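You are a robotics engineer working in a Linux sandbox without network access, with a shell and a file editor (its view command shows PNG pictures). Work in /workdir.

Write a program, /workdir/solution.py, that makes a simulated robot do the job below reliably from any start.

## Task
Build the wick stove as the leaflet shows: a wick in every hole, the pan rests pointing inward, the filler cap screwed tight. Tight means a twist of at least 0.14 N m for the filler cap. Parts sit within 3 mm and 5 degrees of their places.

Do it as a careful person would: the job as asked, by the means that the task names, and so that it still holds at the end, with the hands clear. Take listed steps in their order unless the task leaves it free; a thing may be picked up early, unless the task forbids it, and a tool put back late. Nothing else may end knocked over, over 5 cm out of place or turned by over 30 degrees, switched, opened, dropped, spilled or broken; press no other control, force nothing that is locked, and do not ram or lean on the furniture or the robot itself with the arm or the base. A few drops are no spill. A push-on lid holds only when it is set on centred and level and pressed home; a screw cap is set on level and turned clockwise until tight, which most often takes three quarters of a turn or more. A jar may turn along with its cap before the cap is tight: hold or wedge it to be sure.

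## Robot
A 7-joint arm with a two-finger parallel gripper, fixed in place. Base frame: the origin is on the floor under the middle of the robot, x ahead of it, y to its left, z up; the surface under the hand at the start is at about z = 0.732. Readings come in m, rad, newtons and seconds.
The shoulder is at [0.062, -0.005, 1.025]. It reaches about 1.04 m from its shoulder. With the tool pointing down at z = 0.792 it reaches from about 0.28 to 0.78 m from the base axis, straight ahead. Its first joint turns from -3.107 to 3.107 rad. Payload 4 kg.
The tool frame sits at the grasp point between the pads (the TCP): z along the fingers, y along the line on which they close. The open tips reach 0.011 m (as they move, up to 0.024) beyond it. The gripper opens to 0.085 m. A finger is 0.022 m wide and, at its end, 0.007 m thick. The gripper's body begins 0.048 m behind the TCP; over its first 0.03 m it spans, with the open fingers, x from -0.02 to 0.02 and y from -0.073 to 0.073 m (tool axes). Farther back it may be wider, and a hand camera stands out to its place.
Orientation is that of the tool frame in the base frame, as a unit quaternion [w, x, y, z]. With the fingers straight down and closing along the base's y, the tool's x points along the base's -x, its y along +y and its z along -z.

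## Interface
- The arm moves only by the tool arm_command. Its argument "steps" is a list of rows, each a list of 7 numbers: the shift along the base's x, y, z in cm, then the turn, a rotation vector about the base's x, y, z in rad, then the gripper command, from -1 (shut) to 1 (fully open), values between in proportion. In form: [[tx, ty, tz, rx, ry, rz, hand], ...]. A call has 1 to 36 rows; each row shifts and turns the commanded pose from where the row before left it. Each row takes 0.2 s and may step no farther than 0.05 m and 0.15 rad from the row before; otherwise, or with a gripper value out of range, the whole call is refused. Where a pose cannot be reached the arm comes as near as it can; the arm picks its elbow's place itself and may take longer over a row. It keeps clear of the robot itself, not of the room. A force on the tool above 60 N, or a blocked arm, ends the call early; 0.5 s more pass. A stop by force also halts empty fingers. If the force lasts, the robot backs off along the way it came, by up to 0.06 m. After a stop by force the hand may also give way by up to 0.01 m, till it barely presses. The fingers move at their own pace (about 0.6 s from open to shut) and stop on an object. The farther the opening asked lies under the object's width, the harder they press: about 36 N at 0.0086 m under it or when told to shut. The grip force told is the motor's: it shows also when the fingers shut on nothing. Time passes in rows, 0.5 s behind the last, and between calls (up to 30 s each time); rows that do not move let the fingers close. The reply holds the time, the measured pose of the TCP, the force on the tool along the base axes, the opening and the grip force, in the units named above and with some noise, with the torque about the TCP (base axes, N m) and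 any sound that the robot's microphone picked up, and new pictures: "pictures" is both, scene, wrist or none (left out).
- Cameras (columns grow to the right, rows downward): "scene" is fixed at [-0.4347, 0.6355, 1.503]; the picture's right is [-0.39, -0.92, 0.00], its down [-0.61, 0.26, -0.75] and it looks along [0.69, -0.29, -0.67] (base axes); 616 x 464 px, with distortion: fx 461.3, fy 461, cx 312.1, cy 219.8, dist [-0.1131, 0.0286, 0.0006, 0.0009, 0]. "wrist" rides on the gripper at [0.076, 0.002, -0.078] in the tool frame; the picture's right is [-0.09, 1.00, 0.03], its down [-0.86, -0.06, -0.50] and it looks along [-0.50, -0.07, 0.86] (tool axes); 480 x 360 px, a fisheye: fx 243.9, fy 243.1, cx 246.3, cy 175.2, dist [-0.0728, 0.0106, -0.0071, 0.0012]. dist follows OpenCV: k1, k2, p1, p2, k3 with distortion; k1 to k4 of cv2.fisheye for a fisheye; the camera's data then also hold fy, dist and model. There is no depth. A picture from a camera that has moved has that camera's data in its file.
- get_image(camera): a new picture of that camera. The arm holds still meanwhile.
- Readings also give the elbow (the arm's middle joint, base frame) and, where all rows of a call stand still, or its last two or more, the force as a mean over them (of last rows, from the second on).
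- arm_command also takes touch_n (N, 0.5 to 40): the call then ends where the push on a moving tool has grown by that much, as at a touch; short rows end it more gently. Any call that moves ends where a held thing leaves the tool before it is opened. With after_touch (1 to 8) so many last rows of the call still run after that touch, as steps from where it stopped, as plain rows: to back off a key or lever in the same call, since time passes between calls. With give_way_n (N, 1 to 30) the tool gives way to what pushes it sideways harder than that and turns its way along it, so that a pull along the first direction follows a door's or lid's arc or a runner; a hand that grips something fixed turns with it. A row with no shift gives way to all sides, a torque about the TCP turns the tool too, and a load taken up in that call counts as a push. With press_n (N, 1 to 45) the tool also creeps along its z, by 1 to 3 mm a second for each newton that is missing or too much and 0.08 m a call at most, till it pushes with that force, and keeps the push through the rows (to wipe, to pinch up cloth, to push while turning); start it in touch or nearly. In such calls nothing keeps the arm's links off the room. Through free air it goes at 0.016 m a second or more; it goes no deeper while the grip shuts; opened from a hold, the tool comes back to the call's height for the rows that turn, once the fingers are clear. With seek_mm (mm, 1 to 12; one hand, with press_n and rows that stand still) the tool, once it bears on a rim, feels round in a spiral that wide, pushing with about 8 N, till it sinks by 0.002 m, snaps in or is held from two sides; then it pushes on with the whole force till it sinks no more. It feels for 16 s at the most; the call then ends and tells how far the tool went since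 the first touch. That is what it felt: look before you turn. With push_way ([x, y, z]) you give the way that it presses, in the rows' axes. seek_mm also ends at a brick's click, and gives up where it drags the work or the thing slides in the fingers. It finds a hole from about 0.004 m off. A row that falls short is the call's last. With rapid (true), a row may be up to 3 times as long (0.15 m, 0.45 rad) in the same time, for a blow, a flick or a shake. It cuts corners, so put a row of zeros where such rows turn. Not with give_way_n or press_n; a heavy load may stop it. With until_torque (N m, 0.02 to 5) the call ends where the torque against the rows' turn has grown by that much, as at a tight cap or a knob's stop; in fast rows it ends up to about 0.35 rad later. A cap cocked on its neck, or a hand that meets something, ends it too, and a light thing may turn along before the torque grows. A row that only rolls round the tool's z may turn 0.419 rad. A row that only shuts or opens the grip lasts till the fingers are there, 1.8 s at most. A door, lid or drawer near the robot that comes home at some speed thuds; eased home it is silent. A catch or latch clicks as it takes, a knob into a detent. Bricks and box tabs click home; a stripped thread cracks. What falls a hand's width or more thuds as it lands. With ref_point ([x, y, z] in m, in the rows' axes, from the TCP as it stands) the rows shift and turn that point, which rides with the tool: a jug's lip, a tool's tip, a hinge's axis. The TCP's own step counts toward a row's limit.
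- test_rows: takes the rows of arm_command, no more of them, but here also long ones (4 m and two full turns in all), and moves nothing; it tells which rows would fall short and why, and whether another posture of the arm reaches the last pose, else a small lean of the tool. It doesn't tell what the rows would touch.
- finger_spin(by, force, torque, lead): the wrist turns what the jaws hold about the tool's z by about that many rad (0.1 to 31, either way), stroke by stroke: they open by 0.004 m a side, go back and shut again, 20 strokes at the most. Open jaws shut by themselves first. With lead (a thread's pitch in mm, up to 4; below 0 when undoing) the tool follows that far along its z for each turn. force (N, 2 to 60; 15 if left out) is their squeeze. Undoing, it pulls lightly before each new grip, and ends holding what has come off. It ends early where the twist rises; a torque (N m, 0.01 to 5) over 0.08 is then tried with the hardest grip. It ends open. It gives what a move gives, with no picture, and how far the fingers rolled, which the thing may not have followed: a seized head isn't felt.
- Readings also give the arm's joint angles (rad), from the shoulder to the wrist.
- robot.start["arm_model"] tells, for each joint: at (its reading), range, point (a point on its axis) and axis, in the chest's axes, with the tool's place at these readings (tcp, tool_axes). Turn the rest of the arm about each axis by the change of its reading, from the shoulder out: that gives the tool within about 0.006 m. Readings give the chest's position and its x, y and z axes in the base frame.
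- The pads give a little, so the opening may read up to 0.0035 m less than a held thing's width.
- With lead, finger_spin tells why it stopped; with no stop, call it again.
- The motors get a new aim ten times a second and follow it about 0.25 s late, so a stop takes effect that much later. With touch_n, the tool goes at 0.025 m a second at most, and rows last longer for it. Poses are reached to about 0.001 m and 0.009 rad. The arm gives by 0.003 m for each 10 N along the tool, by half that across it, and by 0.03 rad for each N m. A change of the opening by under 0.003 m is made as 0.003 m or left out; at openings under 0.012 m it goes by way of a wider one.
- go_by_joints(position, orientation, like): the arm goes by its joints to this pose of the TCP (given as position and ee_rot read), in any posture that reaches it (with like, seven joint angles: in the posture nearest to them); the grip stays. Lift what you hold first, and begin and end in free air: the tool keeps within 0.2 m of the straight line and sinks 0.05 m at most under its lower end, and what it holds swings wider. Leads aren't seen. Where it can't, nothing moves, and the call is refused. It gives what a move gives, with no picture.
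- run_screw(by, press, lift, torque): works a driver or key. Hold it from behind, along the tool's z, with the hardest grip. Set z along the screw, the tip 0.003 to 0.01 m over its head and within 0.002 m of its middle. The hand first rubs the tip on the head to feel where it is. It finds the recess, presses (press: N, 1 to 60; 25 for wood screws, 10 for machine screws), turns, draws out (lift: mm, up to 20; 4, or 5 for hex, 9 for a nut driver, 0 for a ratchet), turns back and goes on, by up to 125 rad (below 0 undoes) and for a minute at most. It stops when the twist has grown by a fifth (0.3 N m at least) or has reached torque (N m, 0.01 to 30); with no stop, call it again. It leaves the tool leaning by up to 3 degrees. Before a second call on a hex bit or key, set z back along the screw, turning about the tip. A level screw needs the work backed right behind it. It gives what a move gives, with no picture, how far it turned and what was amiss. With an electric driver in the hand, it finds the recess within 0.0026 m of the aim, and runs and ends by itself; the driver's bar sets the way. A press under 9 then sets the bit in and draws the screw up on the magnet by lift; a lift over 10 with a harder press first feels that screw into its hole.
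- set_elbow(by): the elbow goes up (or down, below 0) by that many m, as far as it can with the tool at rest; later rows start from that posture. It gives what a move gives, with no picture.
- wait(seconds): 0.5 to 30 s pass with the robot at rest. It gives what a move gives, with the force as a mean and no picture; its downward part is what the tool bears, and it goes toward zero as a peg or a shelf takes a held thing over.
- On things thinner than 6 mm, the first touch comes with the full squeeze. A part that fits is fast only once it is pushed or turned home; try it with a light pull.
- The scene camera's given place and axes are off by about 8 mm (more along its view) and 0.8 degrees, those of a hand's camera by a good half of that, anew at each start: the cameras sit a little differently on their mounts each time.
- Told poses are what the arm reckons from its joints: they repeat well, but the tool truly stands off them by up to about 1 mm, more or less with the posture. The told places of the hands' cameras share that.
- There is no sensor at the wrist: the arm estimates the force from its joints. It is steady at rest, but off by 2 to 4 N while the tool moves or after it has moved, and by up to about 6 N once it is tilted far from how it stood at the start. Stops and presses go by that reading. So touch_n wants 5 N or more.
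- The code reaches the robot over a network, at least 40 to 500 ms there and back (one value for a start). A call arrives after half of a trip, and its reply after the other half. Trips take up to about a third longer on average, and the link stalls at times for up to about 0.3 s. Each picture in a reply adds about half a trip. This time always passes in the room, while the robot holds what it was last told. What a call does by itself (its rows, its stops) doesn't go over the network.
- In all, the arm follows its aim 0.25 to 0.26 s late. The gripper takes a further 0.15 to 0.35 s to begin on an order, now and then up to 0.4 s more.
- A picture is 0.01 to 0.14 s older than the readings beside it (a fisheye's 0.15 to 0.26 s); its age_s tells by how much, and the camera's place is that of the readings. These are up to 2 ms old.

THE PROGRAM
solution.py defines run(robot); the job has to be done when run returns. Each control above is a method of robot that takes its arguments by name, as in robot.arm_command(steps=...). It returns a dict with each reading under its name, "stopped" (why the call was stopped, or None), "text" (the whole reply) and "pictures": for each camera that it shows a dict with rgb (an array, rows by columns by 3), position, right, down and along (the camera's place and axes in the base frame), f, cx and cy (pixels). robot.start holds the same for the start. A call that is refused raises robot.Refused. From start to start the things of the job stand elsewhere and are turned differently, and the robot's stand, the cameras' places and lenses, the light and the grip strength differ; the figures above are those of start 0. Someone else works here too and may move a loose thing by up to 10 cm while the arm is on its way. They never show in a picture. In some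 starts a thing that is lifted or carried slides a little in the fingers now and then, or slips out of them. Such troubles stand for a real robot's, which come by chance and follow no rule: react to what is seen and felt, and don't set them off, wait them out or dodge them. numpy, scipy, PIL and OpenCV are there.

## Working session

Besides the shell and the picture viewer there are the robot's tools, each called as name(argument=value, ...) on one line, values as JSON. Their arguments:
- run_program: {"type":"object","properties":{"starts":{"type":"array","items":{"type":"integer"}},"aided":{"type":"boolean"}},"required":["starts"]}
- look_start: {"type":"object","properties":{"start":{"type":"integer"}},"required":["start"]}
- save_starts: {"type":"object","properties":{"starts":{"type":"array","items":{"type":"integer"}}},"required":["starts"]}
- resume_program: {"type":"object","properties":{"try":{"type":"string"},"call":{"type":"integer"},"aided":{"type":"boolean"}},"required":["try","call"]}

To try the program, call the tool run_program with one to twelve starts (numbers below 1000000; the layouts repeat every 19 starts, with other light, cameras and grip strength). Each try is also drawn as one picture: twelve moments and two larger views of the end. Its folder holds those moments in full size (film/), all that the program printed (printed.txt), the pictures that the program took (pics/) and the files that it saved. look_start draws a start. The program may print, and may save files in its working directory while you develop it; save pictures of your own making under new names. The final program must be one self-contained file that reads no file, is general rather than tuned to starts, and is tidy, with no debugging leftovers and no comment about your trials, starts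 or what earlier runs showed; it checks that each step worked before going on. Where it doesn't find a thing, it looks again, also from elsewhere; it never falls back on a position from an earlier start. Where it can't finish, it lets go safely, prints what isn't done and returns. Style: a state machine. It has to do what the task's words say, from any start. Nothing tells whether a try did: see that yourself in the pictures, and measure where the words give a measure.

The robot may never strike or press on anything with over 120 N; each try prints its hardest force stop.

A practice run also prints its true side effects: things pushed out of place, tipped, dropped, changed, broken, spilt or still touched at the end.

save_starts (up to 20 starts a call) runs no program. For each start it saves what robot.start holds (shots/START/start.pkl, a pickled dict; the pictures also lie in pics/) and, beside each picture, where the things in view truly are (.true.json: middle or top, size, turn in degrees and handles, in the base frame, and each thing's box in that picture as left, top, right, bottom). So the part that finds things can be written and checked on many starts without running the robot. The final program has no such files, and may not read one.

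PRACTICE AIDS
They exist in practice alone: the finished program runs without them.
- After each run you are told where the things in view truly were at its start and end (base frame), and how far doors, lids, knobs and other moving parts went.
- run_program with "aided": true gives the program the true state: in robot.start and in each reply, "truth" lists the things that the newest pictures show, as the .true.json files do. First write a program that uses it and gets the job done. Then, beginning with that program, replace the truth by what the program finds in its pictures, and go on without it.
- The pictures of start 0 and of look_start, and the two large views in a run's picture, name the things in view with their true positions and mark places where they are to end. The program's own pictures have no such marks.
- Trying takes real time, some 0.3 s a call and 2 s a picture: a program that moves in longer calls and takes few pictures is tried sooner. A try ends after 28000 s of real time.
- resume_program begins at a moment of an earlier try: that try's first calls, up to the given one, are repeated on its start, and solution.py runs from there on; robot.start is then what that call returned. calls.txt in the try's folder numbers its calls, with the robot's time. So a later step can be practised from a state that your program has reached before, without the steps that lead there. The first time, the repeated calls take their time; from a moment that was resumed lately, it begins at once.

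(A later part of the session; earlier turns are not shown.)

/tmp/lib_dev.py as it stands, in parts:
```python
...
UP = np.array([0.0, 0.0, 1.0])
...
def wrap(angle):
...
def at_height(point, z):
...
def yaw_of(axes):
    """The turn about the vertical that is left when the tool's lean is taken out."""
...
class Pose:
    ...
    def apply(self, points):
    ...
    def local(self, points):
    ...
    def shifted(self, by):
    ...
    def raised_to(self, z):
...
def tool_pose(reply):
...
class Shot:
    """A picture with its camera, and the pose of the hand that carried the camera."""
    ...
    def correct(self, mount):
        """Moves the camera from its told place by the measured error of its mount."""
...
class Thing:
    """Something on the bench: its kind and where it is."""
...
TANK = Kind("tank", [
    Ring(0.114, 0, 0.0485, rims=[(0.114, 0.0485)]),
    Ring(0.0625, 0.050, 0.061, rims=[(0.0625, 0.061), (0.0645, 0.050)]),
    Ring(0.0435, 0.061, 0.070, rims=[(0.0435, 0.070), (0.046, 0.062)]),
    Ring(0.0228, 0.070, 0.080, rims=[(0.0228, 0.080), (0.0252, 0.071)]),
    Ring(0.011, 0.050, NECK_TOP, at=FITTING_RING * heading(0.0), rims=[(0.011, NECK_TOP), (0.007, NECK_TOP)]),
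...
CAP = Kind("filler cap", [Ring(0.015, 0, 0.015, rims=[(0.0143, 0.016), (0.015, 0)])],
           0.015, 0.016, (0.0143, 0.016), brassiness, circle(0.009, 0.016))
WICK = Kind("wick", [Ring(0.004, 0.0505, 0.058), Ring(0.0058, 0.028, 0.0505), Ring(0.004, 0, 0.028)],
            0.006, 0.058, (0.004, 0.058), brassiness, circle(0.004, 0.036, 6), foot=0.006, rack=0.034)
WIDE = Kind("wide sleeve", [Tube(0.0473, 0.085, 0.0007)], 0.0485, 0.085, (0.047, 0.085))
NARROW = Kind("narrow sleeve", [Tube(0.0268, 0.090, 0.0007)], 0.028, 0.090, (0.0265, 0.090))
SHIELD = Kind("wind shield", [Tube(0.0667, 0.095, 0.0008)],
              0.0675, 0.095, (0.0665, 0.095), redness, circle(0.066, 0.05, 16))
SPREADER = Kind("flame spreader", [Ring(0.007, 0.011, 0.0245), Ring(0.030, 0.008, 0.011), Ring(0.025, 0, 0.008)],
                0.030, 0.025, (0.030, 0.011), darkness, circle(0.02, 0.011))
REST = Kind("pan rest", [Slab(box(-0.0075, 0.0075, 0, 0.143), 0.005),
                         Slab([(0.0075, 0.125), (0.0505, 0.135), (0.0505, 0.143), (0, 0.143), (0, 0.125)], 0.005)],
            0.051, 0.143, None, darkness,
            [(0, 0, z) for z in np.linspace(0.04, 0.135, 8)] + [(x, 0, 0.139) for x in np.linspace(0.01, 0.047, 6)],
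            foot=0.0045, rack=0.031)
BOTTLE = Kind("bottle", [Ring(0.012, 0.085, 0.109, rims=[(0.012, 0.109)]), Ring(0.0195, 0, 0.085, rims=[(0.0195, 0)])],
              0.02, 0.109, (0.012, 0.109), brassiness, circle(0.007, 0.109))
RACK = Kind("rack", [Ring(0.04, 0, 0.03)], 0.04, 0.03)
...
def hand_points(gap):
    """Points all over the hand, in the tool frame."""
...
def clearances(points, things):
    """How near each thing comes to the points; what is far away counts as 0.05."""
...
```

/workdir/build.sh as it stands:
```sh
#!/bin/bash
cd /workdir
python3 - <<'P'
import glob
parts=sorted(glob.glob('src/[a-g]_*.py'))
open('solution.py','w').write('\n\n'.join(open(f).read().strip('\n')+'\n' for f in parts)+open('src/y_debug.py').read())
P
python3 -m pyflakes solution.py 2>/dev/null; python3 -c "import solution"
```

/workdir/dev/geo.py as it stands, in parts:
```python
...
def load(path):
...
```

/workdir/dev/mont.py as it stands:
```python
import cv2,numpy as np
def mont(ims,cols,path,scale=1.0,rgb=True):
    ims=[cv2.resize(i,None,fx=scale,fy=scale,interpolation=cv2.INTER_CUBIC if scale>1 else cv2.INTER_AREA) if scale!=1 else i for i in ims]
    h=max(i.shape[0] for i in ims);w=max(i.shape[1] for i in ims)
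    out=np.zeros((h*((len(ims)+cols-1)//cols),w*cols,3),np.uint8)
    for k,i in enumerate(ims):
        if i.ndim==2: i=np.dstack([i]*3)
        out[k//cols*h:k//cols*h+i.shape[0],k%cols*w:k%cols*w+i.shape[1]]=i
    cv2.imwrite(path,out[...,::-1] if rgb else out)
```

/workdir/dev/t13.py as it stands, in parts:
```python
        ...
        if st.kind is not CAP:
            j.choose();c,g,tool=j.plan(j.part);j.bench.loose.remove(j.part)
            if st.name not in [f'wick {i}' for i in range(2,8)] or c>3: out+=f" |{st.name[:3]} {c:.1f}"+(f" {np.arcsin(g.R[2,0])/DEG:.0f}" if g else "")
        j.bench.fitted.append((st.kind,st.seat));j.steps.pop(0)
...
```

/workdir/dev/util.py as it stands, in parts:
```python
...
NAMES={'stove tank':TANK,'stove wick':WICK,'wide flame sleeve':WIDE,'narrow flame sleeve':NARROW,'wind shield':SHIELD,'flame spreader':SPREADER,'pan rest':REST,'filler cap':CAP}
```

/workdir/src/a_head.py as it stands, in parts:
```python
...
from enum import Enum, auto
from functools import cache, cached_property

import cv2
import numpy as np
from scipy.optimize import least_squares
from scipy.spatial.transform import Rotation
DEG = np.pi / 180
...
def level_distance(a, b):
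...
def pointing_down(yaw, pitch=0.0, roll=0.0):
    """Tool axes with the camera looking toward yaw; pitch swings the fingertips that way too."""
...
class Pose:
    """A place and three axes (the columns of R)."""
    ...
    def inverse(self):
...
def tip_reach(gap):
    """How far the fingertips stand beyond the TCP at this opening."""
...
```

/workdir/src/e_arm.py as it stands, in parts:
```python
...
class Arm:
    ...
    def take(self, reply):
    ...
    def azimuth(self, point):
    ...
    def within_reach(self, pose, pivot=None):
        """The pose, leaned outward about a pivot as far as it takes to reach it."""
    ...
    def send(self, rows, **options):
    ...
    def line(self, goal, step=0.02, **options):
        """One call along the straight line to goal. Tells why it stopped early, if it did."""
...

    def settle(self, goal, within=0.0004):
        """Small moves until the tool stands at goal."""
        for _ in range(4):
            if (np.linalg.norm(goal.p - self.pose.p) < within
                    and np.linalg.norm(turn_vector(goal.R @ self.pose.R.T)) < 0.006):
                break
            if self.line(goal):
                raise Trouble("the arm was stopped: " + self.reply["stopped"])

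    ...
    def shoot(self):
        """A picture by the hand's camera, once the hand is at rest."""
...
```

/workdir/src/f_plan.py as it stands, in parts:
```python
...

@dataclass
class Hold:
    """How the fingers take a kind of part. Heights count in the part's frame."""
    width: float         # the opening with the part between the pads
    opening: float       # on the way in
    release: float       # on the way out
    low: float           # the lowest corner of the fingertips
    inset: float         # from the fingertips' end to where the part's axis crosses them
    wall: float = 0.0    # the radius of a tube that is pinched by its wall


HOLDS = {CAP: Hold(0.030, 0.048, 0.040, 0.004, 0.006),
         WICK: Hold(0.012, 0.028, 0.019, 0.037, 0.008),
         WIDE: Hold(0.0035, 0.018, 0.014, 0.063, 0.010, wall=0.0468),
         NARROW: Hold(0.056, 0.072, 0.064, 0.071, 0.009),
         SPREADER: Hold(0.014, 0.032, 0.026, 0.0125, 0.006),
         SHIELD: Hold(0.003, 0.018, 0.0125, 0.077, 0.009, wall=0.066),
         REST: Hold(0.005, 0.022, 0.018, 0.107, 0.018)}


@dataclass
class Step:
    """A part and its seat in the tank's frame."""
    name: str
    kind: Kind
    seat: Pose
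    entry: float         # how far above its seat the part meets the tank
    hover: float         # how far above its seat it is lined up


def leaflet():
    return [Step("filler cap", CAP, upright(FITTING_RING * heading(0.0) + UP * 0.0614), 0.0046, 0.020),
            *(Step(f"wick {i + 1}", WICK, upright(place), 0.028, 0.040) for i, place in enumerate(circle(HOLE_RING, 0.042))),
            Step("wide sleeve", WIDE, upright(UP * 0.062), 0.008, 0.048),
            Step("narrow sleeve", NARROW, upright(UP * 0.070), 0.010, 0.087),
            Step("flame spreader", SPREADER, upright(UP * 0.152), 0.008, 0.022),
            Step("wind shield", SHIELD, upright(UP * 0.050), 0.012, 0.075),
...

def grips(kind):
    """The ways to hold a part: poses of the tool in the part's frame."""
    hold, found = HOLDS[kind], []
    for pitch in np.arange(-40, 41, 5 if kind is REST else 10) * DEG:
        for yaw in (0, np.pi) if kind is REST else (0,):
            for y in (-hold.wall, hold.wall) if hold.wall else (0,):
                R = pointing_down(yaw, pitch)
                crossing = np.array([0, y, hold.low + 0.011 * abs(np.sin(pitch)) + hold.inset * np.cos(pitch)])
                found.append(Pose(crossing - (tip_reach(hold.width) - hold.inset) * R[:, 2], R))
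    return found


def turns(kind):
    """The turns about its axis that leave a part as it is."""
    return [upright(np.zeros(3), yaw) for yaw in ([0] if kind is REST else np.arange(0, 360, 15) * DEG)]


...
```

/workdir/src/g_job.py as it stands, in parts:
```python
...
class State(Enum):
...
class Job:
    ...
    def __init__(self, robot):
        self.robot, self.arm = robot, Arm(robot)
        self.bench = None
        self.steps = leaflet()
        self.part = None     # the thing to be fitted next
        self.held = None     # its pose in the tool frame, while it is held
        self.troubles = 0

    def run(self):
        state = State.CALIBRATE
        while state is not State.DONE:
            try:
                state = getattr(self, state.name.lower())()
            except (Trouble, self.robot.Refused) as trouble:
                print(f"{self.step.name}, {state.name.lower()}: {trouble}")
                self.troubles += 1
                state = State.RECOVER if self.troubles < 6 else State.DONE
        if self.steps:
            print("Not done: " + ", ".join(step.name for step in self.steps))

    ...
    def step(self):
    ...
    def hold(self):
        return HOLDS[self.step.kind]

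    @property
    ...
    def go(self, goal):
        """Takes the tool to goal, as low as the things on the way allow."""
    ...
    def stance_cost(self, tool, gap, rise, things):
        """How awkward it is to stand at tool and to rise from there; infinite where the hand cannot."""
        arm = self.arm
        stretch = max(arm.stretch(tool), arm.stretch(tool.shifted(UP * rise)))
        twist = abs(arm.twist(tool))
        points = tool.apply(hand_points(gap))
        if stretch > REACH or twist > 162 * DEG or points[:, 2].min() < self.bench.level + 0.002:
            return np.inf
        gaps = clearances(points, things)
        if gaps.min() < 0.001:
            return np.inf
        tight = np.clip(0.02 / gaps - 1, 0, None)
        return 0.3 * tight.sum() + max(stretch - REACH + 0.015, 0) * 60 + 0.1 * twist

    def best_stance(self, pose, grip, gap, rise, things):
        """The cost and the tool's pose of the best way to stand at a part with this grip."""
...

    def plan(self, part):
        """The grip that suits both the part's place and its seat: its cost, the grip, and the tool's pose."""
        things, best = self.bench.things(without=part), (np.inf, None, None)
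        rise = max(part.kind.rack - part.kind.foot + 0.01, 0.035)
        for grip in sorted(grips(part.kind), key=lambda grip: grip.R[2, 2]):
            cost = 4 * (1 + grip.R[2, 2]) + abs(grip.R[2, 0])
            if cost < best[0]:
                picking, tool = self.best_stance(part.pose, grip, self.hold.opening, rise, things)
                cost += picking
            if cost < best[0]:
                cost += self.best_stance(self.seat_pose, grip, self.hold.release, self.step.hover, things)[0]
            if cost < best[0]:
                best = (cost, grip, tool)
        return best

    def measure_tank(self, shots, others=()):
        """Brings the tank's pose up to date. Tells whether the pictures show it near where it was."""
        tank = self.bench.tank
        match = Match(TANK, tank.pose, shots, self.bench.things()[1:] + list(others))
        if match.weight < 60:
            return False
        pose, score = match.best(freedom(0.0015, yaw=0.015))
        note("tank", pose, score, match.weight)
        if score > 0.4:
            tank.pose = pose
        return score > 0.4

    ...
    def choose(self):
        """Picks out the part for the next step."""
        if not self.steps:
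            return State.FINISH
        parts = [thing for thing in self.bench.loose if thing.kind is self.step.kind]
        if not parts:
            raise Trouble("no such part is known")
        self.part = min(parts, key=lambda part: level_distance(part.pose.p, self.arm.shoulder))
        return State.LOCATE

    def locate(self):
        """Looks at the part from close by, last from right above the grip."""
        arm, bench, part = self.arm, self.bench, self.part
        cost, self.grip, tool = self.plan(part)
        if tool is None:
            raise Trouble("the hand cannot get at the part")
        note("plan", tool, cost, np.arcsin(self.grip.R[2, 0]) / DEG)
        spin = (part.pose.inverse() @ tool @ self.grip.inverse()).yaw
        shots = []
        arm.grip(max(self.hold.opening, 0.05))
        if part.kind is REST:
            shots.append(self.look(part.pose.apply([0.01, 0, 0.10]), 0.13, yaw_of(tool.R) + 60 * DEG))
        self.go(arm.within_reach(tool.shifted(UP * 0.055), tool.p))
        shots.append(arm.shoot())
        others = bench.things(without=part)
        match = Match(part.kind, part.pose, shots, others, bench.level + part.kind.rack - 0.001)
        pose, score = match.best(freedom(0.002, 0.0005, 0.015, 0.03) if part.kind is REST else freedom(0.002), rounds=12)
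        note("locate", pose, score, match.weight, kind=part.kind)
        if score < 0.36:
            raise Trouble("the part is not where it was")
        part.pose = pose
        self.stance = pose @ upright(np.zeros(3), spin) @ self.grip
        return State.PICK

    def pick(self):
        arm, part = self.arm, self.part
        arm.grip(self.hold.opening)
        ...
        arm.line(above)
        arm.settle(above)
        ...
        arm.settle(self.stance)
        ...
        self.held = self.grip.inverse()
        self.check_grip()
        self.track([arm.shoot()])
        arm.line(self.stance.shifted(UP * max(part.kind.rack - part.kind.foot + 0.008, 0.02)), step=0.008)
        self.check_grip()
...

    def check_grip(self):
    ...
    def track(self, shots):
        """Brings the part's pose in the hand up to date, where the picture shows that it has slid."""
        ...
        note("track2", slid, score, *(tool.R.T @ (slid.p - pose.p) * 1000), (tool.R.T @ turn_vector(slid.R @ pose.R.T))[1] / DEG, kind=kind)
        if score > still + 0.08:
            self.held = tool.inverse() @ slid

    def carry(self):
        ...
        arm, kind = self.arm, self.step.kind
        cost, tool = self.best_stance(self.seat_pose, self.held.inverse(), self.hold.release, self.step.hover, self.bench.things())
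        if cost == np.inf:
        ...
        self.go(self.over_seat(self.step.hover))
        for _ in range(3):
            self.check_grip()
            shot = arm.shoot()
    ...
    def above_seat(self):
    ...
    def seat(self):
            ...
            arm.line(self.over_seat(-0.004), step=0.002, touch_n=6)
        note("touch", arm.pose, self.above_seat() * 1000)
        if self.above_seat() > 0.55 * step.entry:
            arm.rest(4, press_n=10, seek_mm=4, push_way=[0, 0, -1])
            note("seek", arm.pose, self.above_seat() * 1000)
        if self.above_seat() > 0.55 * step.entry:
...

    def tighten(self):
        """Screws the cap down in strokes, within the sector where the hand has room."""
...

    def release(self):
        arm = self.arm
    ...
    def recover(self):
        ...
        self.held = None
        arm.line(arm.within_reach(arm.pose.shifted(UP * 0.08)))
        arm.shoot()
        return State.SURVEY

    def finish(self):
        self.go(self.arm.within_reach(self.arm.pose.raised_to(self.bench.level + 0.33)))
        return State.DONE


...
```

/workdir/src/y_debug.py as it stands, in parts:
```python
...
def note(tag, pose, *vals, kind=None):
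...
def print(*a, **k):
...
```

```bash
cd /workdir; python3 - <<'E'
s=open('src/f_plan.py').read()
a=s.index('@dataclass\nclass Hold');b=s.index('@dataclass\nclass Step')
s=s[:a]+'''@dataclass
class Hold:
    """A way for the fingers to take a kind of part, in the part's frame."""
    width: float                     # the opening with the part between the pads
    opening: float                   # on the way in
    release: float                   # on the way out
    low: float                       # the height of the fingertips' lowest corner
    inset: float                     # from the fingertips' end to the middle of the contact
    places: tuple = ((0, 0),)        # where that middle may lie: (x, y)
    yaws: tuple = (0,)
    cost: float = 0.0


HOLDS = {CAP: [Hold(0.030, 0.048, 0.040, 0.004, 0.006)],
         WICK: [Hold(0.012, 0.028, 0.018, 0.0405, 0.006)],
         WIDE: [Hold(0.0035, 0.018, 0.014, 0.063, 0.010, ((0, -0.0468), (0, 0.0468)))],
         NARROW: [Hold(0.056, 0.072, 0.064, 0.071, 0.009)],
         SPREADER: [Hold(0.014, 0.032, 0.026, 0.013, 0.006)],
         SHIELD: [Hold(0.003, 0.018, 0.012, 0.077, 0.009, ((0, -0.066), (0, 0.066)))],
         REST: [Hold(0.005, 0.022, 0.018, 0.107, 0.018, yaws=(0, np.pi)),
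                Hold(0.058, 0.074, 0.068, 0.119, 0.014, ((0.0215, 0),), (np.pi / 2, -np.pi / 2), cost=2.0)]}


@dataclass
class Grip:
    """A hold at one slant of the fingers, with the tool's pose in the part's frame."""
    hold: Hold
    pitch: float
    pose: Pose

    @property
    def cost(self):
        return self.hold.cost + abs(self.pitch) + 3 * self.pitch ** 2


'''+s[b:]
a=s.index('def grips(');b=s.index('def turns(')
s=s[:a]+'''def grips(kind):
    """All the ways to hold a part, the plainest first."""
    found = []
    for hold in HOLDS[kind]:
        for pitch, yaw, place in product(np.arange(-40, 41, 5) * DEG, hold.yaws, hold.places):
            R = pointing_down(yaw, pitch)
            contact = np.array([*place, hold.low + 0.011 * abs(np.sin(pitch)) + hold.inset * np.cos(pitch)])
            found.append(Grip(hold, pitch, Pose(contact - (tip_reach(hold.width) - hold.inset) * R[:, 2], R)))
    return sorted(found, key=lambda grip: grip.cost)


'''+s[b:]
open('src/f_plan.py','w').write(s)
s=open('src/a_head.py').read()
s=s.replace("cached_property\n","cached_property\nfrom itertools import product\n").replace("import least_squares","import least_squares, linear_sum_assignment")
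open('src/a_head.py','w').write(s)
s=open('src/g_job.py').read()
s=s.replace("        return HOLDS[self.step.kind]\n","        return self.grip.hold\n")
s=s.replace('''        tight = np.clip(0.02 / gaps - 1, 0, None)
        return 0.3 * tight.sum() +''','''        tight = np.clip(1 - gaps / 0.025, 0, None) ** 2
        return 2 * tight.max() + 0.3 * tight.sum() +''')
a=s.index('    def plan(');b=s.index('    def measure_tank')
s=s[:a]+'''    def plan(self, part, step):
        """The grip that suits both the part's place and its seat: its cost, the grip, and the tool's pose."""
        things, best = self.bench.things(without=part), (np.inf, None, None)
        seat, rise = self.bench.tank.pose @ step.seat, max(part.kind.rack - part.kind.foot + 0.008, 0.03)
        for grip in grips(part.kind):
            cost = grip.cost
            if cost < best[0]:
                cost += self.best_stance(seat, grip.pose, grip.hold.width + 0.005, step.hover, things)[0]
            if cost < best[0]:
                picking, tool = self.best_stance(part.pose, grip.pose, grip.hold.opening, rise, things)
                cost += picking
            if cost < best[0]:
                best = (cost, grip, tool)
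        return best

'''+s[b:]
s=s.replace('''        self.part = min(parts, key=lambda part: level_distance(part.pose.p, self.arm.shoulder))
''','''        self.part = min(parts, key=lambda part: level_distance(part.pose.p, self.arm.shoulder))
        if self.step.kind is REST:
            costs = [[min(self.plan(part, step)[0], 99) for part in parts] for step in self.steps[:len(parts)]]
            self.part = parts[linear_sum_assignment(costs)[1][0]]
''')
s=s.replace("self.plan(part)\n","self.plan(part, self.step)\n").replace("np.arcsin(self.grip.R[2, 0]) / DEG","self.grip.pitch / DEG, self.grip.hold.width")
s=s.replace("self.grip.inverse()","self.grip.pose.inverse()").replace("spin) @ self.grip\n","spin) @ self.grip.pose\n")
s=s.replace("self.held.inverse(), self.hold.release, self.step.hover","self.held.inverse(), self.hold.width + 0.004, self.step.hover")
open('src/g_job.py','w').write(s)
s=open('dev/t13.py').read()
s=s.replace("j.plan(j.part)","j.plan(j.part,st)").replace("{np.arcsin(g.R[2,0])/DEG:.0f}","{g.pitch/DEG:.0f}{'E' if g.hold.cost else ''}").replace("or c>3","or c>3.5")
open('dev/t13.py','w').write(s)
E
export OMP_NUM_THREADS=1; python3 dev/t13.py 0 > /tmp/a.txt & python3 dev/t13.py 1 > /tmp/b.txt; wait; sort -n /tmp/a.txt /tmp/b.txt; ./build.sh
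```

```text
 0 |wic 2.1 -10 |wic 2.2 0 |wid 0.1 0 |nar 1.6 0 |fla 1.1 0 |win 2.2 0 |pan 1.6 0 |pan 0.3 0 |pan 0.1 0 8
 1 |wic 2.1 -15 |wic 2.2 0 |wid 0.2 -5 |nar 1.8 -10 |fla 1.1 0 |win 2.7 -15 |pan 1.7 10 |pan 1.4 0 |pan 0.1 0 8
 2 |wic 1.9 -15 |wic 2.2 -5 |wid 0.2 -5 |nar 2.5 -25 |fla 1.2 -5 |win 2.4 0 |pan 1.3 0 |pan 2.1 -20 |pan 0.2 0 6
 3 |wic 2.1 -10 |wic 2.1 0 |wid 0.0 0 |nar 2.5 -25 |fla 1.2 -5 |win 2.3 0 |pan 1.1 0 |pan 1.9 15 |pan 0.2 0 7
 4 |wic 2.0 -10 |wic 2.2 -5 |wid 0.3 -10 |nar 2.5 -25 |fla 1.3 -10 |win 2.3 0 |pan 1.3 0 |pan 2.9 -25 |pan 3.4 -10E 4
 5 |wic 2.0 -10 |wic 2.2 0 |wid 0.0 0 |nar 2.5 -25 |fla 1.1 0 |win 2.2 0 |pan 1.5 0 |pan 0.3 0 |pan 0.2 0 8
 6 |wic 2.0 -10 |wic 2.2 0 |wid 1.0 -25 |nar 2.2 -20 |fla 1.2 0 |win 2.2 0 |pan 1.6 -5 |pan inf |pan 0.2 0 7
 7 |wic 2.1 -10 |wic 2.2 0 |wid 0.1 0 |nar 1.6 0 |fla 1.4 0 |win 2.2 0 |pan 1.5 0 |pan 1.3 0 |pan 0.3 0 9
 8 |wic 2.1 -10 |wic 2.2 0 |wid 0.1 0 |nar 2.0 -15 |fla 1.2 0 |win 2.5 -10 |pan 1.5 0 |pan 0.7 -15 |pan 0.2 0 7
 9 |wic 2.0 -15 |wic 2.2 0 |wid 0.1 0 |nar 2.7 -25 |fla 1.1 0 |win 2.2 0 |pan 1.4 0 |pan 1.7 -10 |pan 0.3 0 7
10 |wic 2.0 -15 |wic 2.2 0 |wid 0.0 0 |nar 1.6 0 |fla 1.1 0 |win 2.2 0 |pan 1.5 0 |pan 1.4 0 |pan 0.3 0 9
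11 |wic 2.1 10 |wic 2.2 0 |wid 0.0 0 |nar 1.9 -10 |fla 1.1 0 |win 2.2 0 |pan 1.4 0 |pan 1.2 0 |pan 0.3 0 9
12 |wic 2.0 -10 |wic 2.2 -5 |wid 0.0 0 |nar 1.6 0 |fla 1.2 0 |win 2.2 0 |pan 1.3 0 |pan 1.4 0 |pan 0.3 0 9
13 |wic 1.9 -15 |wic 2.2 0 |wid 0.1 0 |nar 1.7 -5 |fla 1.1 0 |win 2.2 0 |pan 1.6 0 |pan 0.1 0 |pan 0.3 0 9
14 |wic 2.0 -15 |wic 2.1 0 |wid 0.0 0 |nar 2.2 -20 |fla 1.1 0 |win 2.2 0 |pan 1.5 0 |pan 1.3 0 |pan 0.2 0 9
15 |wic 2.0 -10 |wic 2.1 0 |wid 0.0 0 |nar 1.8 -10 |fla 1.1 0 |win 2.2 0 |pan 1.8 -15 |pan 3.8 -15E |pan 4.0 -25E 9
16 |wic 2.0 -15 |wic 2.2 0 |wid 0.0 0 |nar 1.7 0 |fla 1.2 0 |win 2.2 0 |pan 1.4 0 |pan 1.4 0 |pan 0.3 0 9
17 |wic 2.0 -10 |wic 2.2 0 |wid 0.7 -20 |nar 2.9 -30 |fla 1.3 0 |win 2.6 -10 |pan 1.4 0 |pan 1.9 -15 |pan 0.2 0 7
18 |wic 2.2 15 |wic 2.2 0 |wid 0.5 -15 |nar 1.7 -5 |fla 1.1 0 |win 2.2 0 |pan 1.5 0 |pan 0.2 0 |pan 0.3 0 9
```

```bash
cd /workdir; sed -i 's/self.hold.cost + abs(self.pitch) + 3 \* self.pitch \*\* 2/self.hold.cost + 2.5 * abs(self.pitch) + 2 * self.pitch ** 2/' src/f_plan.py; ./build.sh
```

```text
(no output)
```

run_program(starts=[0,3], aided=true)

```text
start 0: the program ran to its end; ended at 1455 s after 741 calls; force stops 0; side effects: none; picture: runs/010_start0/film.png
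truly, at the start (base frame, m): stove tank middle [0.403, 0.424, 0.772], turned 34.0 degrees; stove wick middle [0.112, 0.547, 0.767], turned 123.0 degrees; stove wick middle [0.136, 0.515, 0.767], turned -160.0 degrees; stove wick middle [0.16, 0.483, 0.767], turned -74.0 degrees; stove wick middle [0.184, 0.451, 0.767], turned 55.0 degrees; stove wick middle [0.147, 0.574, 0.767], turned 4.0 degrees; stove wick middle [0.171, 0.541, 0.767], turned 49.0 degrees; stove wick middle [0.195, 0.509, 0.767], turned 85.0 degrees; stove wick middle [0.219, 0.477, 0.767], turned -166.0 degrees; wide flame sleeve middle [0.702, 0.289, 0.775], turned -83.0 degrees; narrow flame sleeve middle [-0.032, 0.568, 0.777], turned 83.0 degrees; wind shield middle [0.251, 0.662, 0.78], turned 131.0 degrees; flame spreader middle [0.318, 0.2, 0.745], turned -34.0 degrees; pan rest middle [0.527, 0.282, 0.809], turned -176.0 degrees; pan rest middle [0.53, 0.227, 0.809], turned -176.0 degrees; pan rest middle [0.534, 0.172, 0.809], turned -176.0 degrees
truly, at the end (base frame, m): stove tank middle [0.403, 0.424, 0.772], turned 34.0 degrees; narrow flame sleeve middle [-0.032, 0.568, 0.777], turned 83.0 degrees; wind shield middle [0.251, 0.662, 0.78], turned 131.0 degrees; flame spreader middle [0.318, 0.2, 0.745], turned -34.0 degrees; pan rest middle [0.53, 0.227, 0.809], turned -176.0 degrees; pan rest middle [0.534, 0.172, 0.809], turned -176.0 degrees; yellow hose coupling middle [-0.059, 0.68, 0.74], turned 49.0 degrees; blue hose coupling middle [-0.152, 0.695, 0.74], turned 49.0 degrees; red hose coupling middle [-0.215, 0.683, 0.74], turned 49.0 degrees; green hose coupling middle [-0.056, 0.744, 0.74], turned 49.0 degrees; wick block middle [0.166, 0.512, 0.749], turned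 -53.0 degrees; small empty bottle middle [0.112, 0.794, 0.789], turned 116.0 degrees
wick 1, carry: the part does not line up with its seat
wick 8, choose: no such part is known
wick 8, choose: no such part is known
wick 8, choose: no such part is known
Not done: wick 8, wide sleeve, narrow sleeve, flame spreader, wind shield, pan rest 1, pan rest 2, pan rest 3

start 3: the program ran to its end; ended at 641 s after 361 calls; force stops 0; side effects: ws wick0 is still touched; picture: runs/010_start3/film.png
truly, at the start (base frame, m): stove tank middle [0.421, 0.529, 0.773], turned -62.0 degrees; stove wick middle [0.109, 0.576, 0.768], turned 78.0 degrees; stove wick middle [0.135, 0.546, 0.768], turned -3.0 degrees; stove wick middle [0.162, 0.516, 0.768], turned -109.0 degrees; stove wick middle [0.188, 0.486, 0.768], turned 76.0 degrees; stove wick middle [0.142, 0.605, 0.768], turned 118.0 degrees; stove wick middle [0.168, 0.575, 0.768], turned -88.0 degrees; stove wick middle [0.195, 0.545, 0.768], turned -51.0 degrees; stove wick middle [0.221, 0.515, 0.768], turned -149.0 degrees; wide flame sleeve middle [0.607, 0.388, 0.776], turned -89.0 degrees; narrow flame sleeve middle [0.344, 0.759, 0.778], turned -13.0 degrees; wind shield middle [0.109, 0.731, 0.781], turned -34.0 degrees; flame spreader middle [0.274, 0.668, 0.746], turned -167.0 degrees; pan rest middle [0.518, 0.298, 0.81], turned -148.0 degrees; pan rest middle [0.548, 0.251, 0.81], turned -148.0 degrees; pan rest middle [0.577, 0.204, 0.81], turned -148.0 degrees
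truly, at the end (base frame, m): stove tank middle [0.422, 0.529, 0.773], turned -63.0 degrees; stove wick middle [0.435, 0.496, 0.871], turned 28.0 degrees; stove wick middle [0.268, 0.399, 0.739], turned 94.0 degrees; stove wick middle [0.41, 0.494, 0.804], turned -63.0 degrees; stove wick middle [0.389, 0.512, 0.804], turned 13.0 degrees; stove wick middle [0.142, 0.605, 0.768], turned 118.0 degrees; stove wick middle [0.168, 0.575, 0.768], turned -88.0 degrees; stove wick middle [0.482, 0.318, 0.739], turned 107.0 degrees; stove wick middle [0.438, 0.497, 0.804], turned 122.0 degrees; wide flame sleeve middle [0.607, 0.388, 0.776], turned -89.0 degrees; narrow flame sleeve middle [0.344, 0.759, 0.778], turned -13.0 degrees; wind shield middle [0.109, 0.731, 0.781], turned -34.0 degrees; flame spreader middle [0.274, 0.668, 0.746], turned -167.0 degrees; pan rest middle [0.518, 0.298, 0.81], turned -148.0 degrees; pan rest middle [0.548, 0.251, 0.81], turned -148.0 degrees; pan rest middle [0.577, 0.204, 0.81], turned -148.0 degrees
wick 3, seat: the part does not go in
wick 3, carry: the part does not line up with its seat
wick 3, carry: the part does not line up with its seat
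wick 3, carry: the part does not line up with its seat
Not done: wick 3, wick 4, wick 5, wick 6, wick 7, wick 8, wide sleeve, narrow sleeve, flame spreader, wind shield, pan rest 1, pan rest 2, pan rest 3
```

```bash
cd /workdir; grep -v "survey wick" runs/010_start0/notes.txt | head -75 | cut -c1-130; tail -1 runs/010_start0/notes.txt
```

```text
filler cap: cal s7 c17 0.12 err -0.2 -0.2 0.7 tilt 0.0/0 yaw 0.3
filler cap: survey wind shield s15 c34 0.51 err -0.2 0.5 0.2 tilt 0.0/0
filler cap: survey wide sleeve s15 c34 0.49 err 0.1 0.1 0.2 tilt 0.0/0
filler cap: survey narrow sleeve s15 c34 0.45 err -1.3 -0.1 0.7 tilt 0.0/0
filler cap: survey pan rest s15 c34 0.61 err 0.4 0.3 -0.7 tilt 1.1/2 yaw -0.2
filler cap: survey pan rest s15 c34 0.56 err 0.5 0.4 -0.8 tilt 1.3/2 yaw -0.3
filler cap: survey pan rest s15 c34 0.56 err 0.3 -0.1 -0.7 tilt 1.0/2 yaw -0.4
filler cap: survey flame spreader s15 c34 0.56 err 0.6 1.1 0.2 tilt 0.0/0
filler cap: survey bottle s15 c34 0.43
filler cap: survey bottle s15 c34 0.42
filler cap: survey bottle s15 c34 0.42
filler cap: survey filler cap s15 c34 0.57
filler cap: plan s15 c34 1.41 0.00 0.03
filler cap: locate s16 c37 0.64 29.21
filler cap: track s17 c49 0.70
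filler cap: track2 s17 c49 0.76 -1.48 0.03 1.55 0.56
filler cap: track s18 c52 0.52
filler cap: track2 s18 c52 0.61 -1.51 -0.26 1.38 -3.64
filler cap: tank s18 c52 0.60 154.87 err 0.3 -0.6 0.7 tilt 0.0/0 yaw 0.5
filler cap: track s19 c54 0.55
filler cap: track2 s19 c54 0.56 -0.43 0.34 0.49 -0.25
filler cap: tank s19 c54 0.63 141.29 err 0.1 -0.7 0.7 tilt 0.0/0 yaw 0.7
filler cap: touch s19 c61 -1.91
filler cap: stroke s19 c61 15.00 38.00 38.00 41.00
filler cap: tight s19 c399 18.62 -2.46
filler cap: tank s21 c404 0.68 619.11 err 0.7 -0.3 0.7 tilt 0.0/0 yaw 0.2
filler cap: inspect s21 c404 0.66 0.50 -0.47 0.94 0.23
wick 1: plan s21 c404 2.21 0.00 0.01
wick 1: locate s22 c407 0.53 35.20 err 0.3 -0.0 0.7 tilt 0.0/0
wick 1: track s23 c416 0.31 err 0.4 -0.1 1.1 tilt 0.5/0
wick 1: track2 s23 c416 0.38 -1.58 0.25 2.46 -0.78 err 0.7 -1.2 -1.4 tilt 0.7/0
wick 1: track s24 c419 0.33 err 0.1 0.3 0.9 tilt 0.1/0
wick 1: track2 s24 c419 0.43 4.48 -0.24 2.59 6.02 err -0.9 1.3 -1.9 tilt 6.1/0
wick 1: tank s24 c419 0.69 314.09 err 0.4 -0.2 0.7 tilt 0.0/0 yaw 0.1
wick 1: track s25 c421 0.22 err -1.1 1.4 -2.4 tilt 0.1/6
wick 1: track2 s25 c421 0.37 -5.51 0.32 -2.08 -6.34 err 0.4 -0.2 0.1 tilt 6.4/6
wick 1: tank s25 c421 0.69 304.73 err 0.6 -0.2 0.7 tilt 0.0/0 yaw 0.1
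wick 1: track s26 c423 0.33 err 0.4 -0.9 1.0 tilt 0.2/0
wick 1: track2 s26 c423 0.47 4.18 -0.08 3.02 5.99 err -0.3 0.0 -2.2 tilt 5.8/0
wick 1: tank s26 c423 0.70 314.75 err 0.3 -0.5 0.7 tilt 0.0/0 yaw 0.1
>> wick 1, carry: the part does not line up with its seat s26 c424
wick 1: survey wind shield s36 c445 0.51 err -0.1 0.6 0.2 tilt 0.0/0
wick 1: survey wide sleeve s36 c445 0.50 err -0.0 0.1 0.2 tilt 0.0/0
wick 1: survey narrow sleeve s36 c445 0.46 err -0.9 -0.2 0.7 tilt 0.0/0
wick 1: survey pan rest s36 c445 0.61 err 0.2 0.5 -0.7 tilt 1.2/2 yaw -0.1
wick 1: survey pan rest s36 c445 0.54 err 0.8 0.3 -0.8 tilt 1.2/2 yaw 0.1
wick 1: survey pan rest s36 c445 0.54 err 0.5 -0.1 -0.6 tilt 0.8/2 yaw -0.4
wick 1: survey flame spreader s36 c445 0.52 err 1.1 0.9 0.2 tilt 0.0/0
wick 1: survey bottle s36 c445 0.44
wick 1: survey bottle s36 c445 0.42
wick 1: survey bottle s36 c445 0.42
wick 1: plan s36 c445 2.26 0.00 0.01
wick 1: locate s37 c448 0.51 35.20 err 0.1 0.4 0.7 tilt 0.0/0
wick 1: track s38 c461 0.34 err 0.4 0.2 0.6 tilt 0.5/0
wick 1: track2 s38 c461 0.39 -3.48 0.12 2.84 -1.58 err 0.6 -2.5 -2.3 tilt 1.3/0
wick 1: track s39 c464 0.29 err -0.3 -0.3 3.1 tilt 0.1/0
wick 1: track2 s39 c464 0.47 3.58 0.22 5.49 6.17 err -0.3 0.2 -2.6 tilt 6.2/0
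wick 1: tank s39 c464 0.69 313.64 err 0.6 -0.3 0.7 tilt 0.0/0 yaw 0.1
wick 1: track s40 c466 0.32 err -0.3 -0.1 -2.8 tilt 0.0/6
wick 1: track2 s40 c466 0.48 -6.51 0.04 1.48 -6.70 err 1.5 -2.8 -3.8 tilt 6.7/6
wick 1: tank s40 c466 0.68 303.33 err 0.7 -0.2 0.7 tilt 0.0/0 yaw 0.1
wick 1: track s41 c468 0.40 err 2.4 -1.8 -4.4 tilt 0.2/0
wick 1: track2 s41 c468 0.46 5.47 -0.55 0.40 6.76 err 0.9 -0.4 -5.0 tilt 6.8/0
wick 1: tank s41 c468 0.68 325.02 err 0.6 -0.2 0.7 tilt 0.0/0 yaw 0.1
wick 1: touch s41 c478 23.34
wick 1: seek s41 c479 -5.69
wick 1: press s41 c480 -5.79
wick 1: tank s43 c487 0.66 707.46 err 0.3 0.4 0.7 tilt 0.0/0 yaw 0.0
wick 1: inspect s43 c487 0.41 0.42 -0.52 0.60 0.17 err 0.3 -0.1 1.3 tilt 0.2/0
wick 2: plan s43 c487 2.27 0.00 0.01
wick 2: locate s44 c490 0.57 35.34 err 0.2 0.7 0.7 tilt 0.0/0
wick 2: track s45 c503 0.34 err -0.5 0.8 0.5 tilt 0.2/0
wick 2: track2 s45 c503 0.37 -2.00 0.14 1.56 -0.47 err 0.1 -0.9 -1.1 tilt 0.6/0
wick 2: track s46 c506 0.42 err 0.2 0.6 0.6 tilt 0.3/1
wick 2: track2 s46 c506 0.46 -1.79 0.25 1.74 -0.53 err -0.6 -0.7 -1.2 tilt 0.3/1
cpu 45
```

```bash
cd /workdir; cat >> dev/util.py <<'E'
def loadlog(d):
    _,log=pickle.load(open(d+'/log.pkl','rb'));out=[]
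    for r in log:
        pic=dict(r['pictures']['wrist']);pic['rgb']=cv2.imdecode(pic['rgb'],1)
        s=Shot(pic,tool_pose(r),r['finger_gap'],r['white']).correct(r['mount']);s.r=r;s.tag=r['tag'];s.step=r['step']
        s.held=Pose(*r['held']) if r['held'] else None
        s.things=[Thing(KINDS[n],Pose(*p)) for n,p in r['things']]
        s.kind=next((k for k in KINDS.values() if s.step.startswith(k.name)),None)
        out.append(s)
    return out
KINDS={k.name:k for k in (TANK,CAP,WICK,WIDE,NARROW,SHIELD,SPREADER,REST,BOTTLE,RACK)}
TN={v:k for k,v in NAMES.items()}
def held_truth(s):
    T=[t for t in s.r.get('truth',[]) if t['name']==TN[s.kind]]
    if not T: return None
    return min(T,key=lambda t:np.linalg.norm(t['centre']-s.tool.apply([0,0,0.03])))
E
cat > dev/t14.py <<'E'
from util import *
for d in sys.argv[1:]:
    L=loadlog(d);out=d
    for i,s in enumerate(L):
        if s.held is not None and s.kind is not CAP:
            t=held_truth(s)
            if s.tag.startswith('pick'): out+=f"\n{s.step}:"
            if t: out+=f" s{i}"+str((s.tool.local(t['centre'])*1000).round().astype(int)).replace('  ',' ')+f"{t['tilt']}/{np.arccos(-s.tool.R[2,2])/DEG:.0f}"
    print(out)
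E
python3 dev/t14.py runs/010_start0 runs/010_start3; grep -E "touch|seek|>>|stroke|tight" runs/010_start3/notes.txt; grep -c . runs/010_start3/calls.txt; sed -n 60,64p runs/010_start3/calls.txt | cut -c1-200
```

```text
runs/010_start0
wick 1: s23[ 0 0 36]0/0 s24[ 0 0 36]0/0 s25[-1 0 36]6/6 s26[ 0 0 37]0/0 s27[ 0 0 36]6/5
wick 1: s38[ 0 0 36]0/0 s39[ 0 0 38]0/0 s40[ 0 1 38]6/6 s41[ 0 -1 38]0/1
wick 2: s45[-1 0 36]0/0 s46[-1 0 36]1/0
wick 3: s50[ 1 0 37]0/5 s51[ 1 0 37]1/5
wick 4: s55[ 2 0 36]0/5 s56[ 2 0 36]0/5
wick 5: s60[ 0 0 36]1/0 s61[ 1 0 36]1/0
wick 6: s65[ 0 1 36]0/0 s66[-1 1 36]0/0
wick 7: s70[-2 0 37]0/5 s71[-2 0 36]1/5
runs/010_start3
wick 1: s23[ 0 1 34]0/0 s24[ 0 1 34]0/0
wick 2: s28[ 0 1 34]0/0 s29[ 0 1 34]0/0 s30[-2 1 34]7/7 s31[-2 1 34]1/1
wick 3: s35[ 0 1 35]1/nan s36[ 1 -1 36]2/2 s37[ 2 0 34]8/2
wick 3: s48[ 0 1 35]0/0 s49[-1 -1 21]0/0 s50[ 0 0 21]3/3 s51[ 0 0 21]4/5 s52[ 0 0 21]3/4
wick 3: s63[ 0 1 35]0/0 s64[ 0 1 21]0/1 s65[ 1 1 20]2/1 s66[ 0 1 20]2/2 s67[ 0 0 20]2/2
wick 3: s78[ 0 0 35]1/0 s79[ 0 0 19]0/0 s80[ 0 0 19]0/1 s81[-1 0 19]1/1
filler cap: touch s19 c65 1.03
filler cap: stroke s19 c65 120.00 32.00 32.00 56.00
filler cap: tight s19 c120 20.36 -4.19
wick 1: touch s24 c154 -0.53
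wick 2: touch s31 c192 24.08
wick 2: seek s31 c193 -3.92
wick 3: touch s36 c226 26.57
wick 3: seek s36 c227 15.77
>> wick 3, seat: the part does not go in s36 c227
>> wick 3, carry: the part does not line up with its seat s51 c273
>> wick 3, carry: the part does not line up with its seat s66 c319
>> wick 3, carry: the part does not line up with its seat s81 c361
>> Not done: wick 3, wick 4, wick 5, wick 6, wick 7, wick 8, wide sleeve, narrow sleeve, flame spreader, wind shield, pan rest 1, pan rest 2, pan rest 3 s81 c361
361
60 99.9 s arm_command
61 100.8 s arm_command
62 101.7 s arm_command
63 102.6 s arm_command
64 103.5 s arm_command/workdir/dev/t14.py:8: RuntimeWarning: invalid value encountered in arccos
  if t: out+=f" s{i}"+str((s.tool.local(t['centre'])*1000).round().astype(int)).replace('  ',' ')+f"{t['tilt']}/{np.arccos(-s.tool.R[2,2])/DEG:.0f}"
```

```bash
cd /workdir; python3 - <<'E'
s=open('src/g_job.py').read()
s=s.replace('''        if score > still + 0.08:
            self.held = tool.inverse() @ slid
''','')
a=s.index('    def tighten(');b=s.index('    def release(')
s=s[:a]+'''    def sector(self, place):
        """Where the hand has most room to turn above place: the yaw to begin at, and how far it may go clockwise."""
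        yaws = self.arm.azimuth(place) - np.arange(30, 335, 5) * DEG
        points, things = hand_points(0.045), self.bench.things()[1:]
        gaps = np.array([clearances(Pose(place, pointing_down(yaw)).apply(points), things).min() for yaw in yaws])
        options = [(min(gaps[i:i + n + 1].min(), 0.025) * n ** 0.5 - 0.002 * abs(wrap(yaws[i] - yaw_of(self.arm.pose.R))), i, n)
                   for n in (3, 6, 9, 12, 16, 20, 24) for i in range(len(yaws) - n)]
        _, i, n = max(options)
        return yaws[i], n * 5 * DEG

    def tighten(self):
        """Screws the cap down in strokes, within the sector where the hand has room."""
        arm = self.arm
        place = (self.seat_pose @ grips(CAP)[0].pose).p
        yaw, stroke = self.sector(place - UP * 0.009)
        note("stroke", arm.pose, stroke / DEG)
        arm.grip(self.hold.opening)
        self.held = None
        self.go(Pose(place + UP * 0.025, pointing_down(yaw)))
        arm.settle(Pose(place + UP * 0.025, pointing_down(yaw)))
        arm.shoot()
        arm.line(Pose(place, pointing_down(yaw)), step=0.008, touch_n=8)
        turned = 0.0
        while turned < 30:
            arm.settle(Pose(at_height(place, arm.pose.p[2]), pointing_down(yaw)), 0.0006)
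            reply = arm.take(self.robot.finger_spin(by=stroke, force=20, torque=0.22, lead=2.7))
            turned += abs(reply["fingers rolled"])
            arm.opening = arm.gap
            if reply["stopped"]:
                break
            back = (yaw - yaw_of(arm.pose.R)) % (2 * np.pi)
            arm.send([[0, 0, 0, 0, 0, back / 6]] * 6)
        note("tight", arm.pose, turned, (arm.pose.p[2] - place[2]) * 1000)
        self.step.seat = self.step.seat.raised_to(0.0526)
        return State.RELEASE

'''+s[b:]
s=s.replace('''        self.check_grip()
        return State.CARRY''','''        self.check_grip()
        self.track([arm.shoot()])
        return State.CARRY''')
s=s.replace('''        arm.line(arm.within_reach(arm.pose.shifted(UP * 0.08)))
        arm.shoot()
        return State.SURVEY''','''        arm.line(arm.within_reach(arm.pose.shifted(UP * 0.08)))
        arm.shoot()
        if self.failed not in (State.LOCATE, State.CHOOSE) or self.step.name in self.again:
            self.bench.fitted.append((self.step.kind, self.step.seat))
            self.steps.pop(0)
        else:
            self.again.add(self.step.name)
        return State.SURVEY if self.steps else State.FINISH''')
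s=s.replace("                self.troubles += 1\n                state =","                self.failed = state\n                state =").replace("        self.troubles = 0\n","        self.troubles, self.again = 0, set()\n")
s=s.replace("        self.troubles += 1\n        if self.bench is None","        self.troubles += 1\n        if self.bench is None")
s=s.replace('''        note("touch", arm.pose, self.above_seat() * 1000)
''','''        note("touch", arm.pose, self.above_seat() * 1000)
        if self.above_seat() > 0.55 * step.entry:
            arm.shoot()
''')
open('src/g_job.py','w').write(s)
s=open('src/e_arm.py').read()
s=s.replace("def settle(self, goal, within=0.0004):","def settle(self, goal, within=0.0005):").replace("for _ in range(4):\n            if (np.linalg.norm(goal.p - self.pose.p) < within","for _ in range(3):\n            if (np.linalg.norm((goal.p - self.pose.p) * [1, 1, 0.5]) < within")
open('src/e_arm.py','w').write(s)
E
./build.sh; sed -n '/wick 2: plan/,/wick 2: inspect/p' runs/010_start0/trace.txt | grep -v "^  " | cut -c1-150
```

```text
487 t1036.0 send/rest/grip/locate [0.4383, 0.3992, 0.9325] F[0.08, -0.74, 0.3] T[-0.07, -0.12, -0.12] gap 0.05 j7 2.18 
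488 t1039.9 send/follow/go/locate [0.219, 0.4778, 0.8567] F[2.0, -0.9, 1.1] T[0.07, 0.19, -0.19] gap 0.05 j7 0.262 
489 t1040.9 send/rest/shoot/_shoot2/locate [0.2191, 0.4778, 0.8571] F[1.96, -0.96, 1.18] T[0.08, 0.16, -0.19] gap 0.05 j7 0.264 
490 t1043.1 send/rest/grip/pick [0.2191, 0.4777, 0.8571] F[1.96, -0.91, 1.16] T[0.07, 0.16, -0.2] gap 0.0281 j7 0.264 
491 t1044.3 send/line/pick [0.2192, 0.4769, 0.8266] F[1.7, 1.3, 2.6] T[-0.32, 0.08, -0.1] gap 0.0281 j7 0.229 
492 t1045.3 send/line/settle/pick [0.2195, 0.478, 0.8269] F[1.5, 1.1, 2.2] T[-0.28, 0.01, -0.1] gap 0.0281 j7 0.232 
493 t1046.3 send/line/settle/pick [0.2193, 0.478, 0.8261] F[1.6, 0.8, 1.8] T[-0.2, 0.02, -0.13] gap 0.0281 j7 0.234 
494 t1047.3 send/line/settle/pick [0.2187, 0.478, 0.827] F[2.1, -0.1, 1.8] T[-0.06, 0.17, -0.12] gap 0.0281 j7 0.227 
495 t1048.4 send/line/settle/pick [0.22, 0.4777, 0.8258] F[2.0, 0.1, 2.3] T[-0.05, 0.14, -0.13] gap 0.0281 j7 0.229 
496 t1050.2 send/line/pick [0.2185, 0.4774, 0.8031] F[1.5, 0.1, 1.1] T[-0.05, 0.08, -0.08] gap 0.0281 j7 0.216 
497 t1051.2 send/line/settle/pick [0.2185, 0.4775, 0.8036] F[1.4, -0.2, 0.6] T[-0.01, 0.06, -0.13] gap 0.0281 j7 0.225 
498 t1052.2 send/line/settle/pick [0.2199, 0.478, 0.8021] F[1.0, -0.8, 1.1] T[0.0, -0.01, -0.15] gap 0.0281 j7 0.216 
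499 t1053.2 send/line/settle/pick [0.2194, 0.4771, 0.8037] F[1.2, -1.2, 0.8] T[0.03, 0.01, -0.17] gap 0.0281 j7 0.213 
500 t1054.3 send/line/settle/pick [0.2185, 0.4782, 0.803] F[1.8, -2.0, 0.5] T[0.12, 0.08, -0.14] gap 0.0281 j7 0.216 
501 t1056.3 send/rest/grip/pick [0.2185, 0.4779, 0.8027] F[1.79, -1.9, 0.51] T[0.11, 0.08, -0.14] gap 0.0119 j7 0.216 
502 t1057.3 send/rest/shoot/_shoot2/pick [0.2185, 0.4779, 0.8027] F[1.79, -1.88, 0.51] T[0.11, 0.08, -0.13] gap 0.0119 j7 0.216 
503 t1059.3 send/line/pick [0.2196, 0.4778, 0.8396] F[1.1, 0.0, 0.8] T[-0.1, -0.05, -0.22] gap 0.0119 j7 0.244 
504 t1062.8 send/follow/go/carry [0.4391, 0.4163, 0.8783] F[1.6, -0.7, 0.6] T[0.07, 0.11, -0.14] gap 0.0119 j7 -0.124 
505 t1063.8 send/rest/shoot/_shoot2/carry [0.4391, 0.4165, 0.8788] F[1.57, -0.63, 0.69] T[0.06, 0.09, -0.14] gap 0.0119 j7 -0.124 
506 t1065.0 send/line/settle/seat [0.4379, 0.4171, 0.8785] F[1.2, -0.4, 0.7] T[0.04, 0.04, -0.14] gap 0.0119 j7 -0.126 
507 t1066.1 send/line/settle/seat [0.4383, 0.4161, 0.8793] F[1.0, 0.7, 0.8] T[-0.14, 0.05, -0.12] gap 0.0119 j7 -0.126 
508 t1067.1 send/line/settle/seat [0.438, 0.4165, 0.8794] F[1.1, 0.7, 0.6] T[-0.14, 0.04, -0.12] gap 0.0119 j7 -0.126 
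509 t1068.1 send/line/settle/seat [0.4389, 0.417, 0.8782] F[1.6, -0.1, 0.8] T[-0.02, 0.08, -0.1] gap 0.0119 j7 -0.117 
510 t1069.3 send/line/seat [0.4382, 0.4159, 0.8726] F[1.2, 0.2, 0.4] T[-0.01, 0.05, -0.11] gap 0.0119 j7 -0.126 
511 t1070.3 send/line/settle/seat [0.439, 0.4166, 0.8714] F[1.3, 0.3, 1.2] T[-0.05, 0.05, -0.12] gap 0.0119 j7 -0.126 
512 t1071.4 send/line/settle/seat [0.4389, 0.4169, 0.8727] F[1.4, 0.2, 0.8] T[-0.04, 0.04, -0.09] gap 0.0119 j7 -0.112 
513 t1072.4 send/line/settle/seat [0.438, 0.4158, 0.8714] F[1.8, -0.2, 1.3] T[0.09, 0.07, -0.1] gap 0.0119 j7 -0.126 
514 t1073.4 send/line/settle/seat [0.4389, 0.4168, 0.8726] F[1.7, -0.1, 0.5] T[0.08, 0.05, -0.14] gap 0.0119 j7 -0.126 
515 t1077.4 send/line/seat [0.4387, 0.4166, 0.8461] F[1.2, 0.0, 1.5] T[-0.02, -0.07, -0.04] gap 0.0119 j7 -0.133 stopped in row 16: the force on the t
516 t1079.2 send/rest/seat [0.4392, 0.417, 0.8452] F[0.11, -1.99, 10.19] T[-0.08, 0.27, -0.04] gap 0.0119 j7 -0.126 
517 t1080.2 send/line/release [0.4391, 0.4168, 0.845] F[0.1, -1.6, 8.7] T[-0.08, 0.08, -0.04] gap 0.0119 j7 -0.127 
518 t1082.6 send/rest/grip/release [0.439, 0.4167, 0.8456] F[1.72, -0.11, 2.64] T[0.02, -0.04, -0.04] gap 0.0175 j7 -0.129 
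519 t1084.0 send/line/release [0.4388, 0.4167, 0.8632] F[1.1, -0.3, -0.2] T[0.02, -0.01, -0.14] gap 0.0175 j7 -0.126 
520 t1085.8 send/follow/go/look/inspect [0.4285, 0.4053, 0.9329] F[1.6, -0.2, 2.1] T[-0.04, 0.17, -0.26] gap 0.0599 j7 -0.108 
521 t1086.8 send/rest/shoot/_shoot2/look [0.4285, 0.4053, 0.9327] F[1.53, -0.18, 2.11] T[-0.03, 0.15, -0.26] gap 0.0599 j7 -0.108 
522 t1090.2 send/follow/go/look/inspect [0.4492, 0.4051, 0.9326] F[1.0, -0.2, 1.5] T[-0.11, 0.1, -0.23] gap 0.0599 j7 1.161 
523 t1091.2 send/rest/shoot/_shoot2/look [0.4491, 0.405, 0.9324] F[1.22, 0.29, 1.56] T[-0.15, 0.13, -0.26] gap 0.0599 j7 1.159 
```

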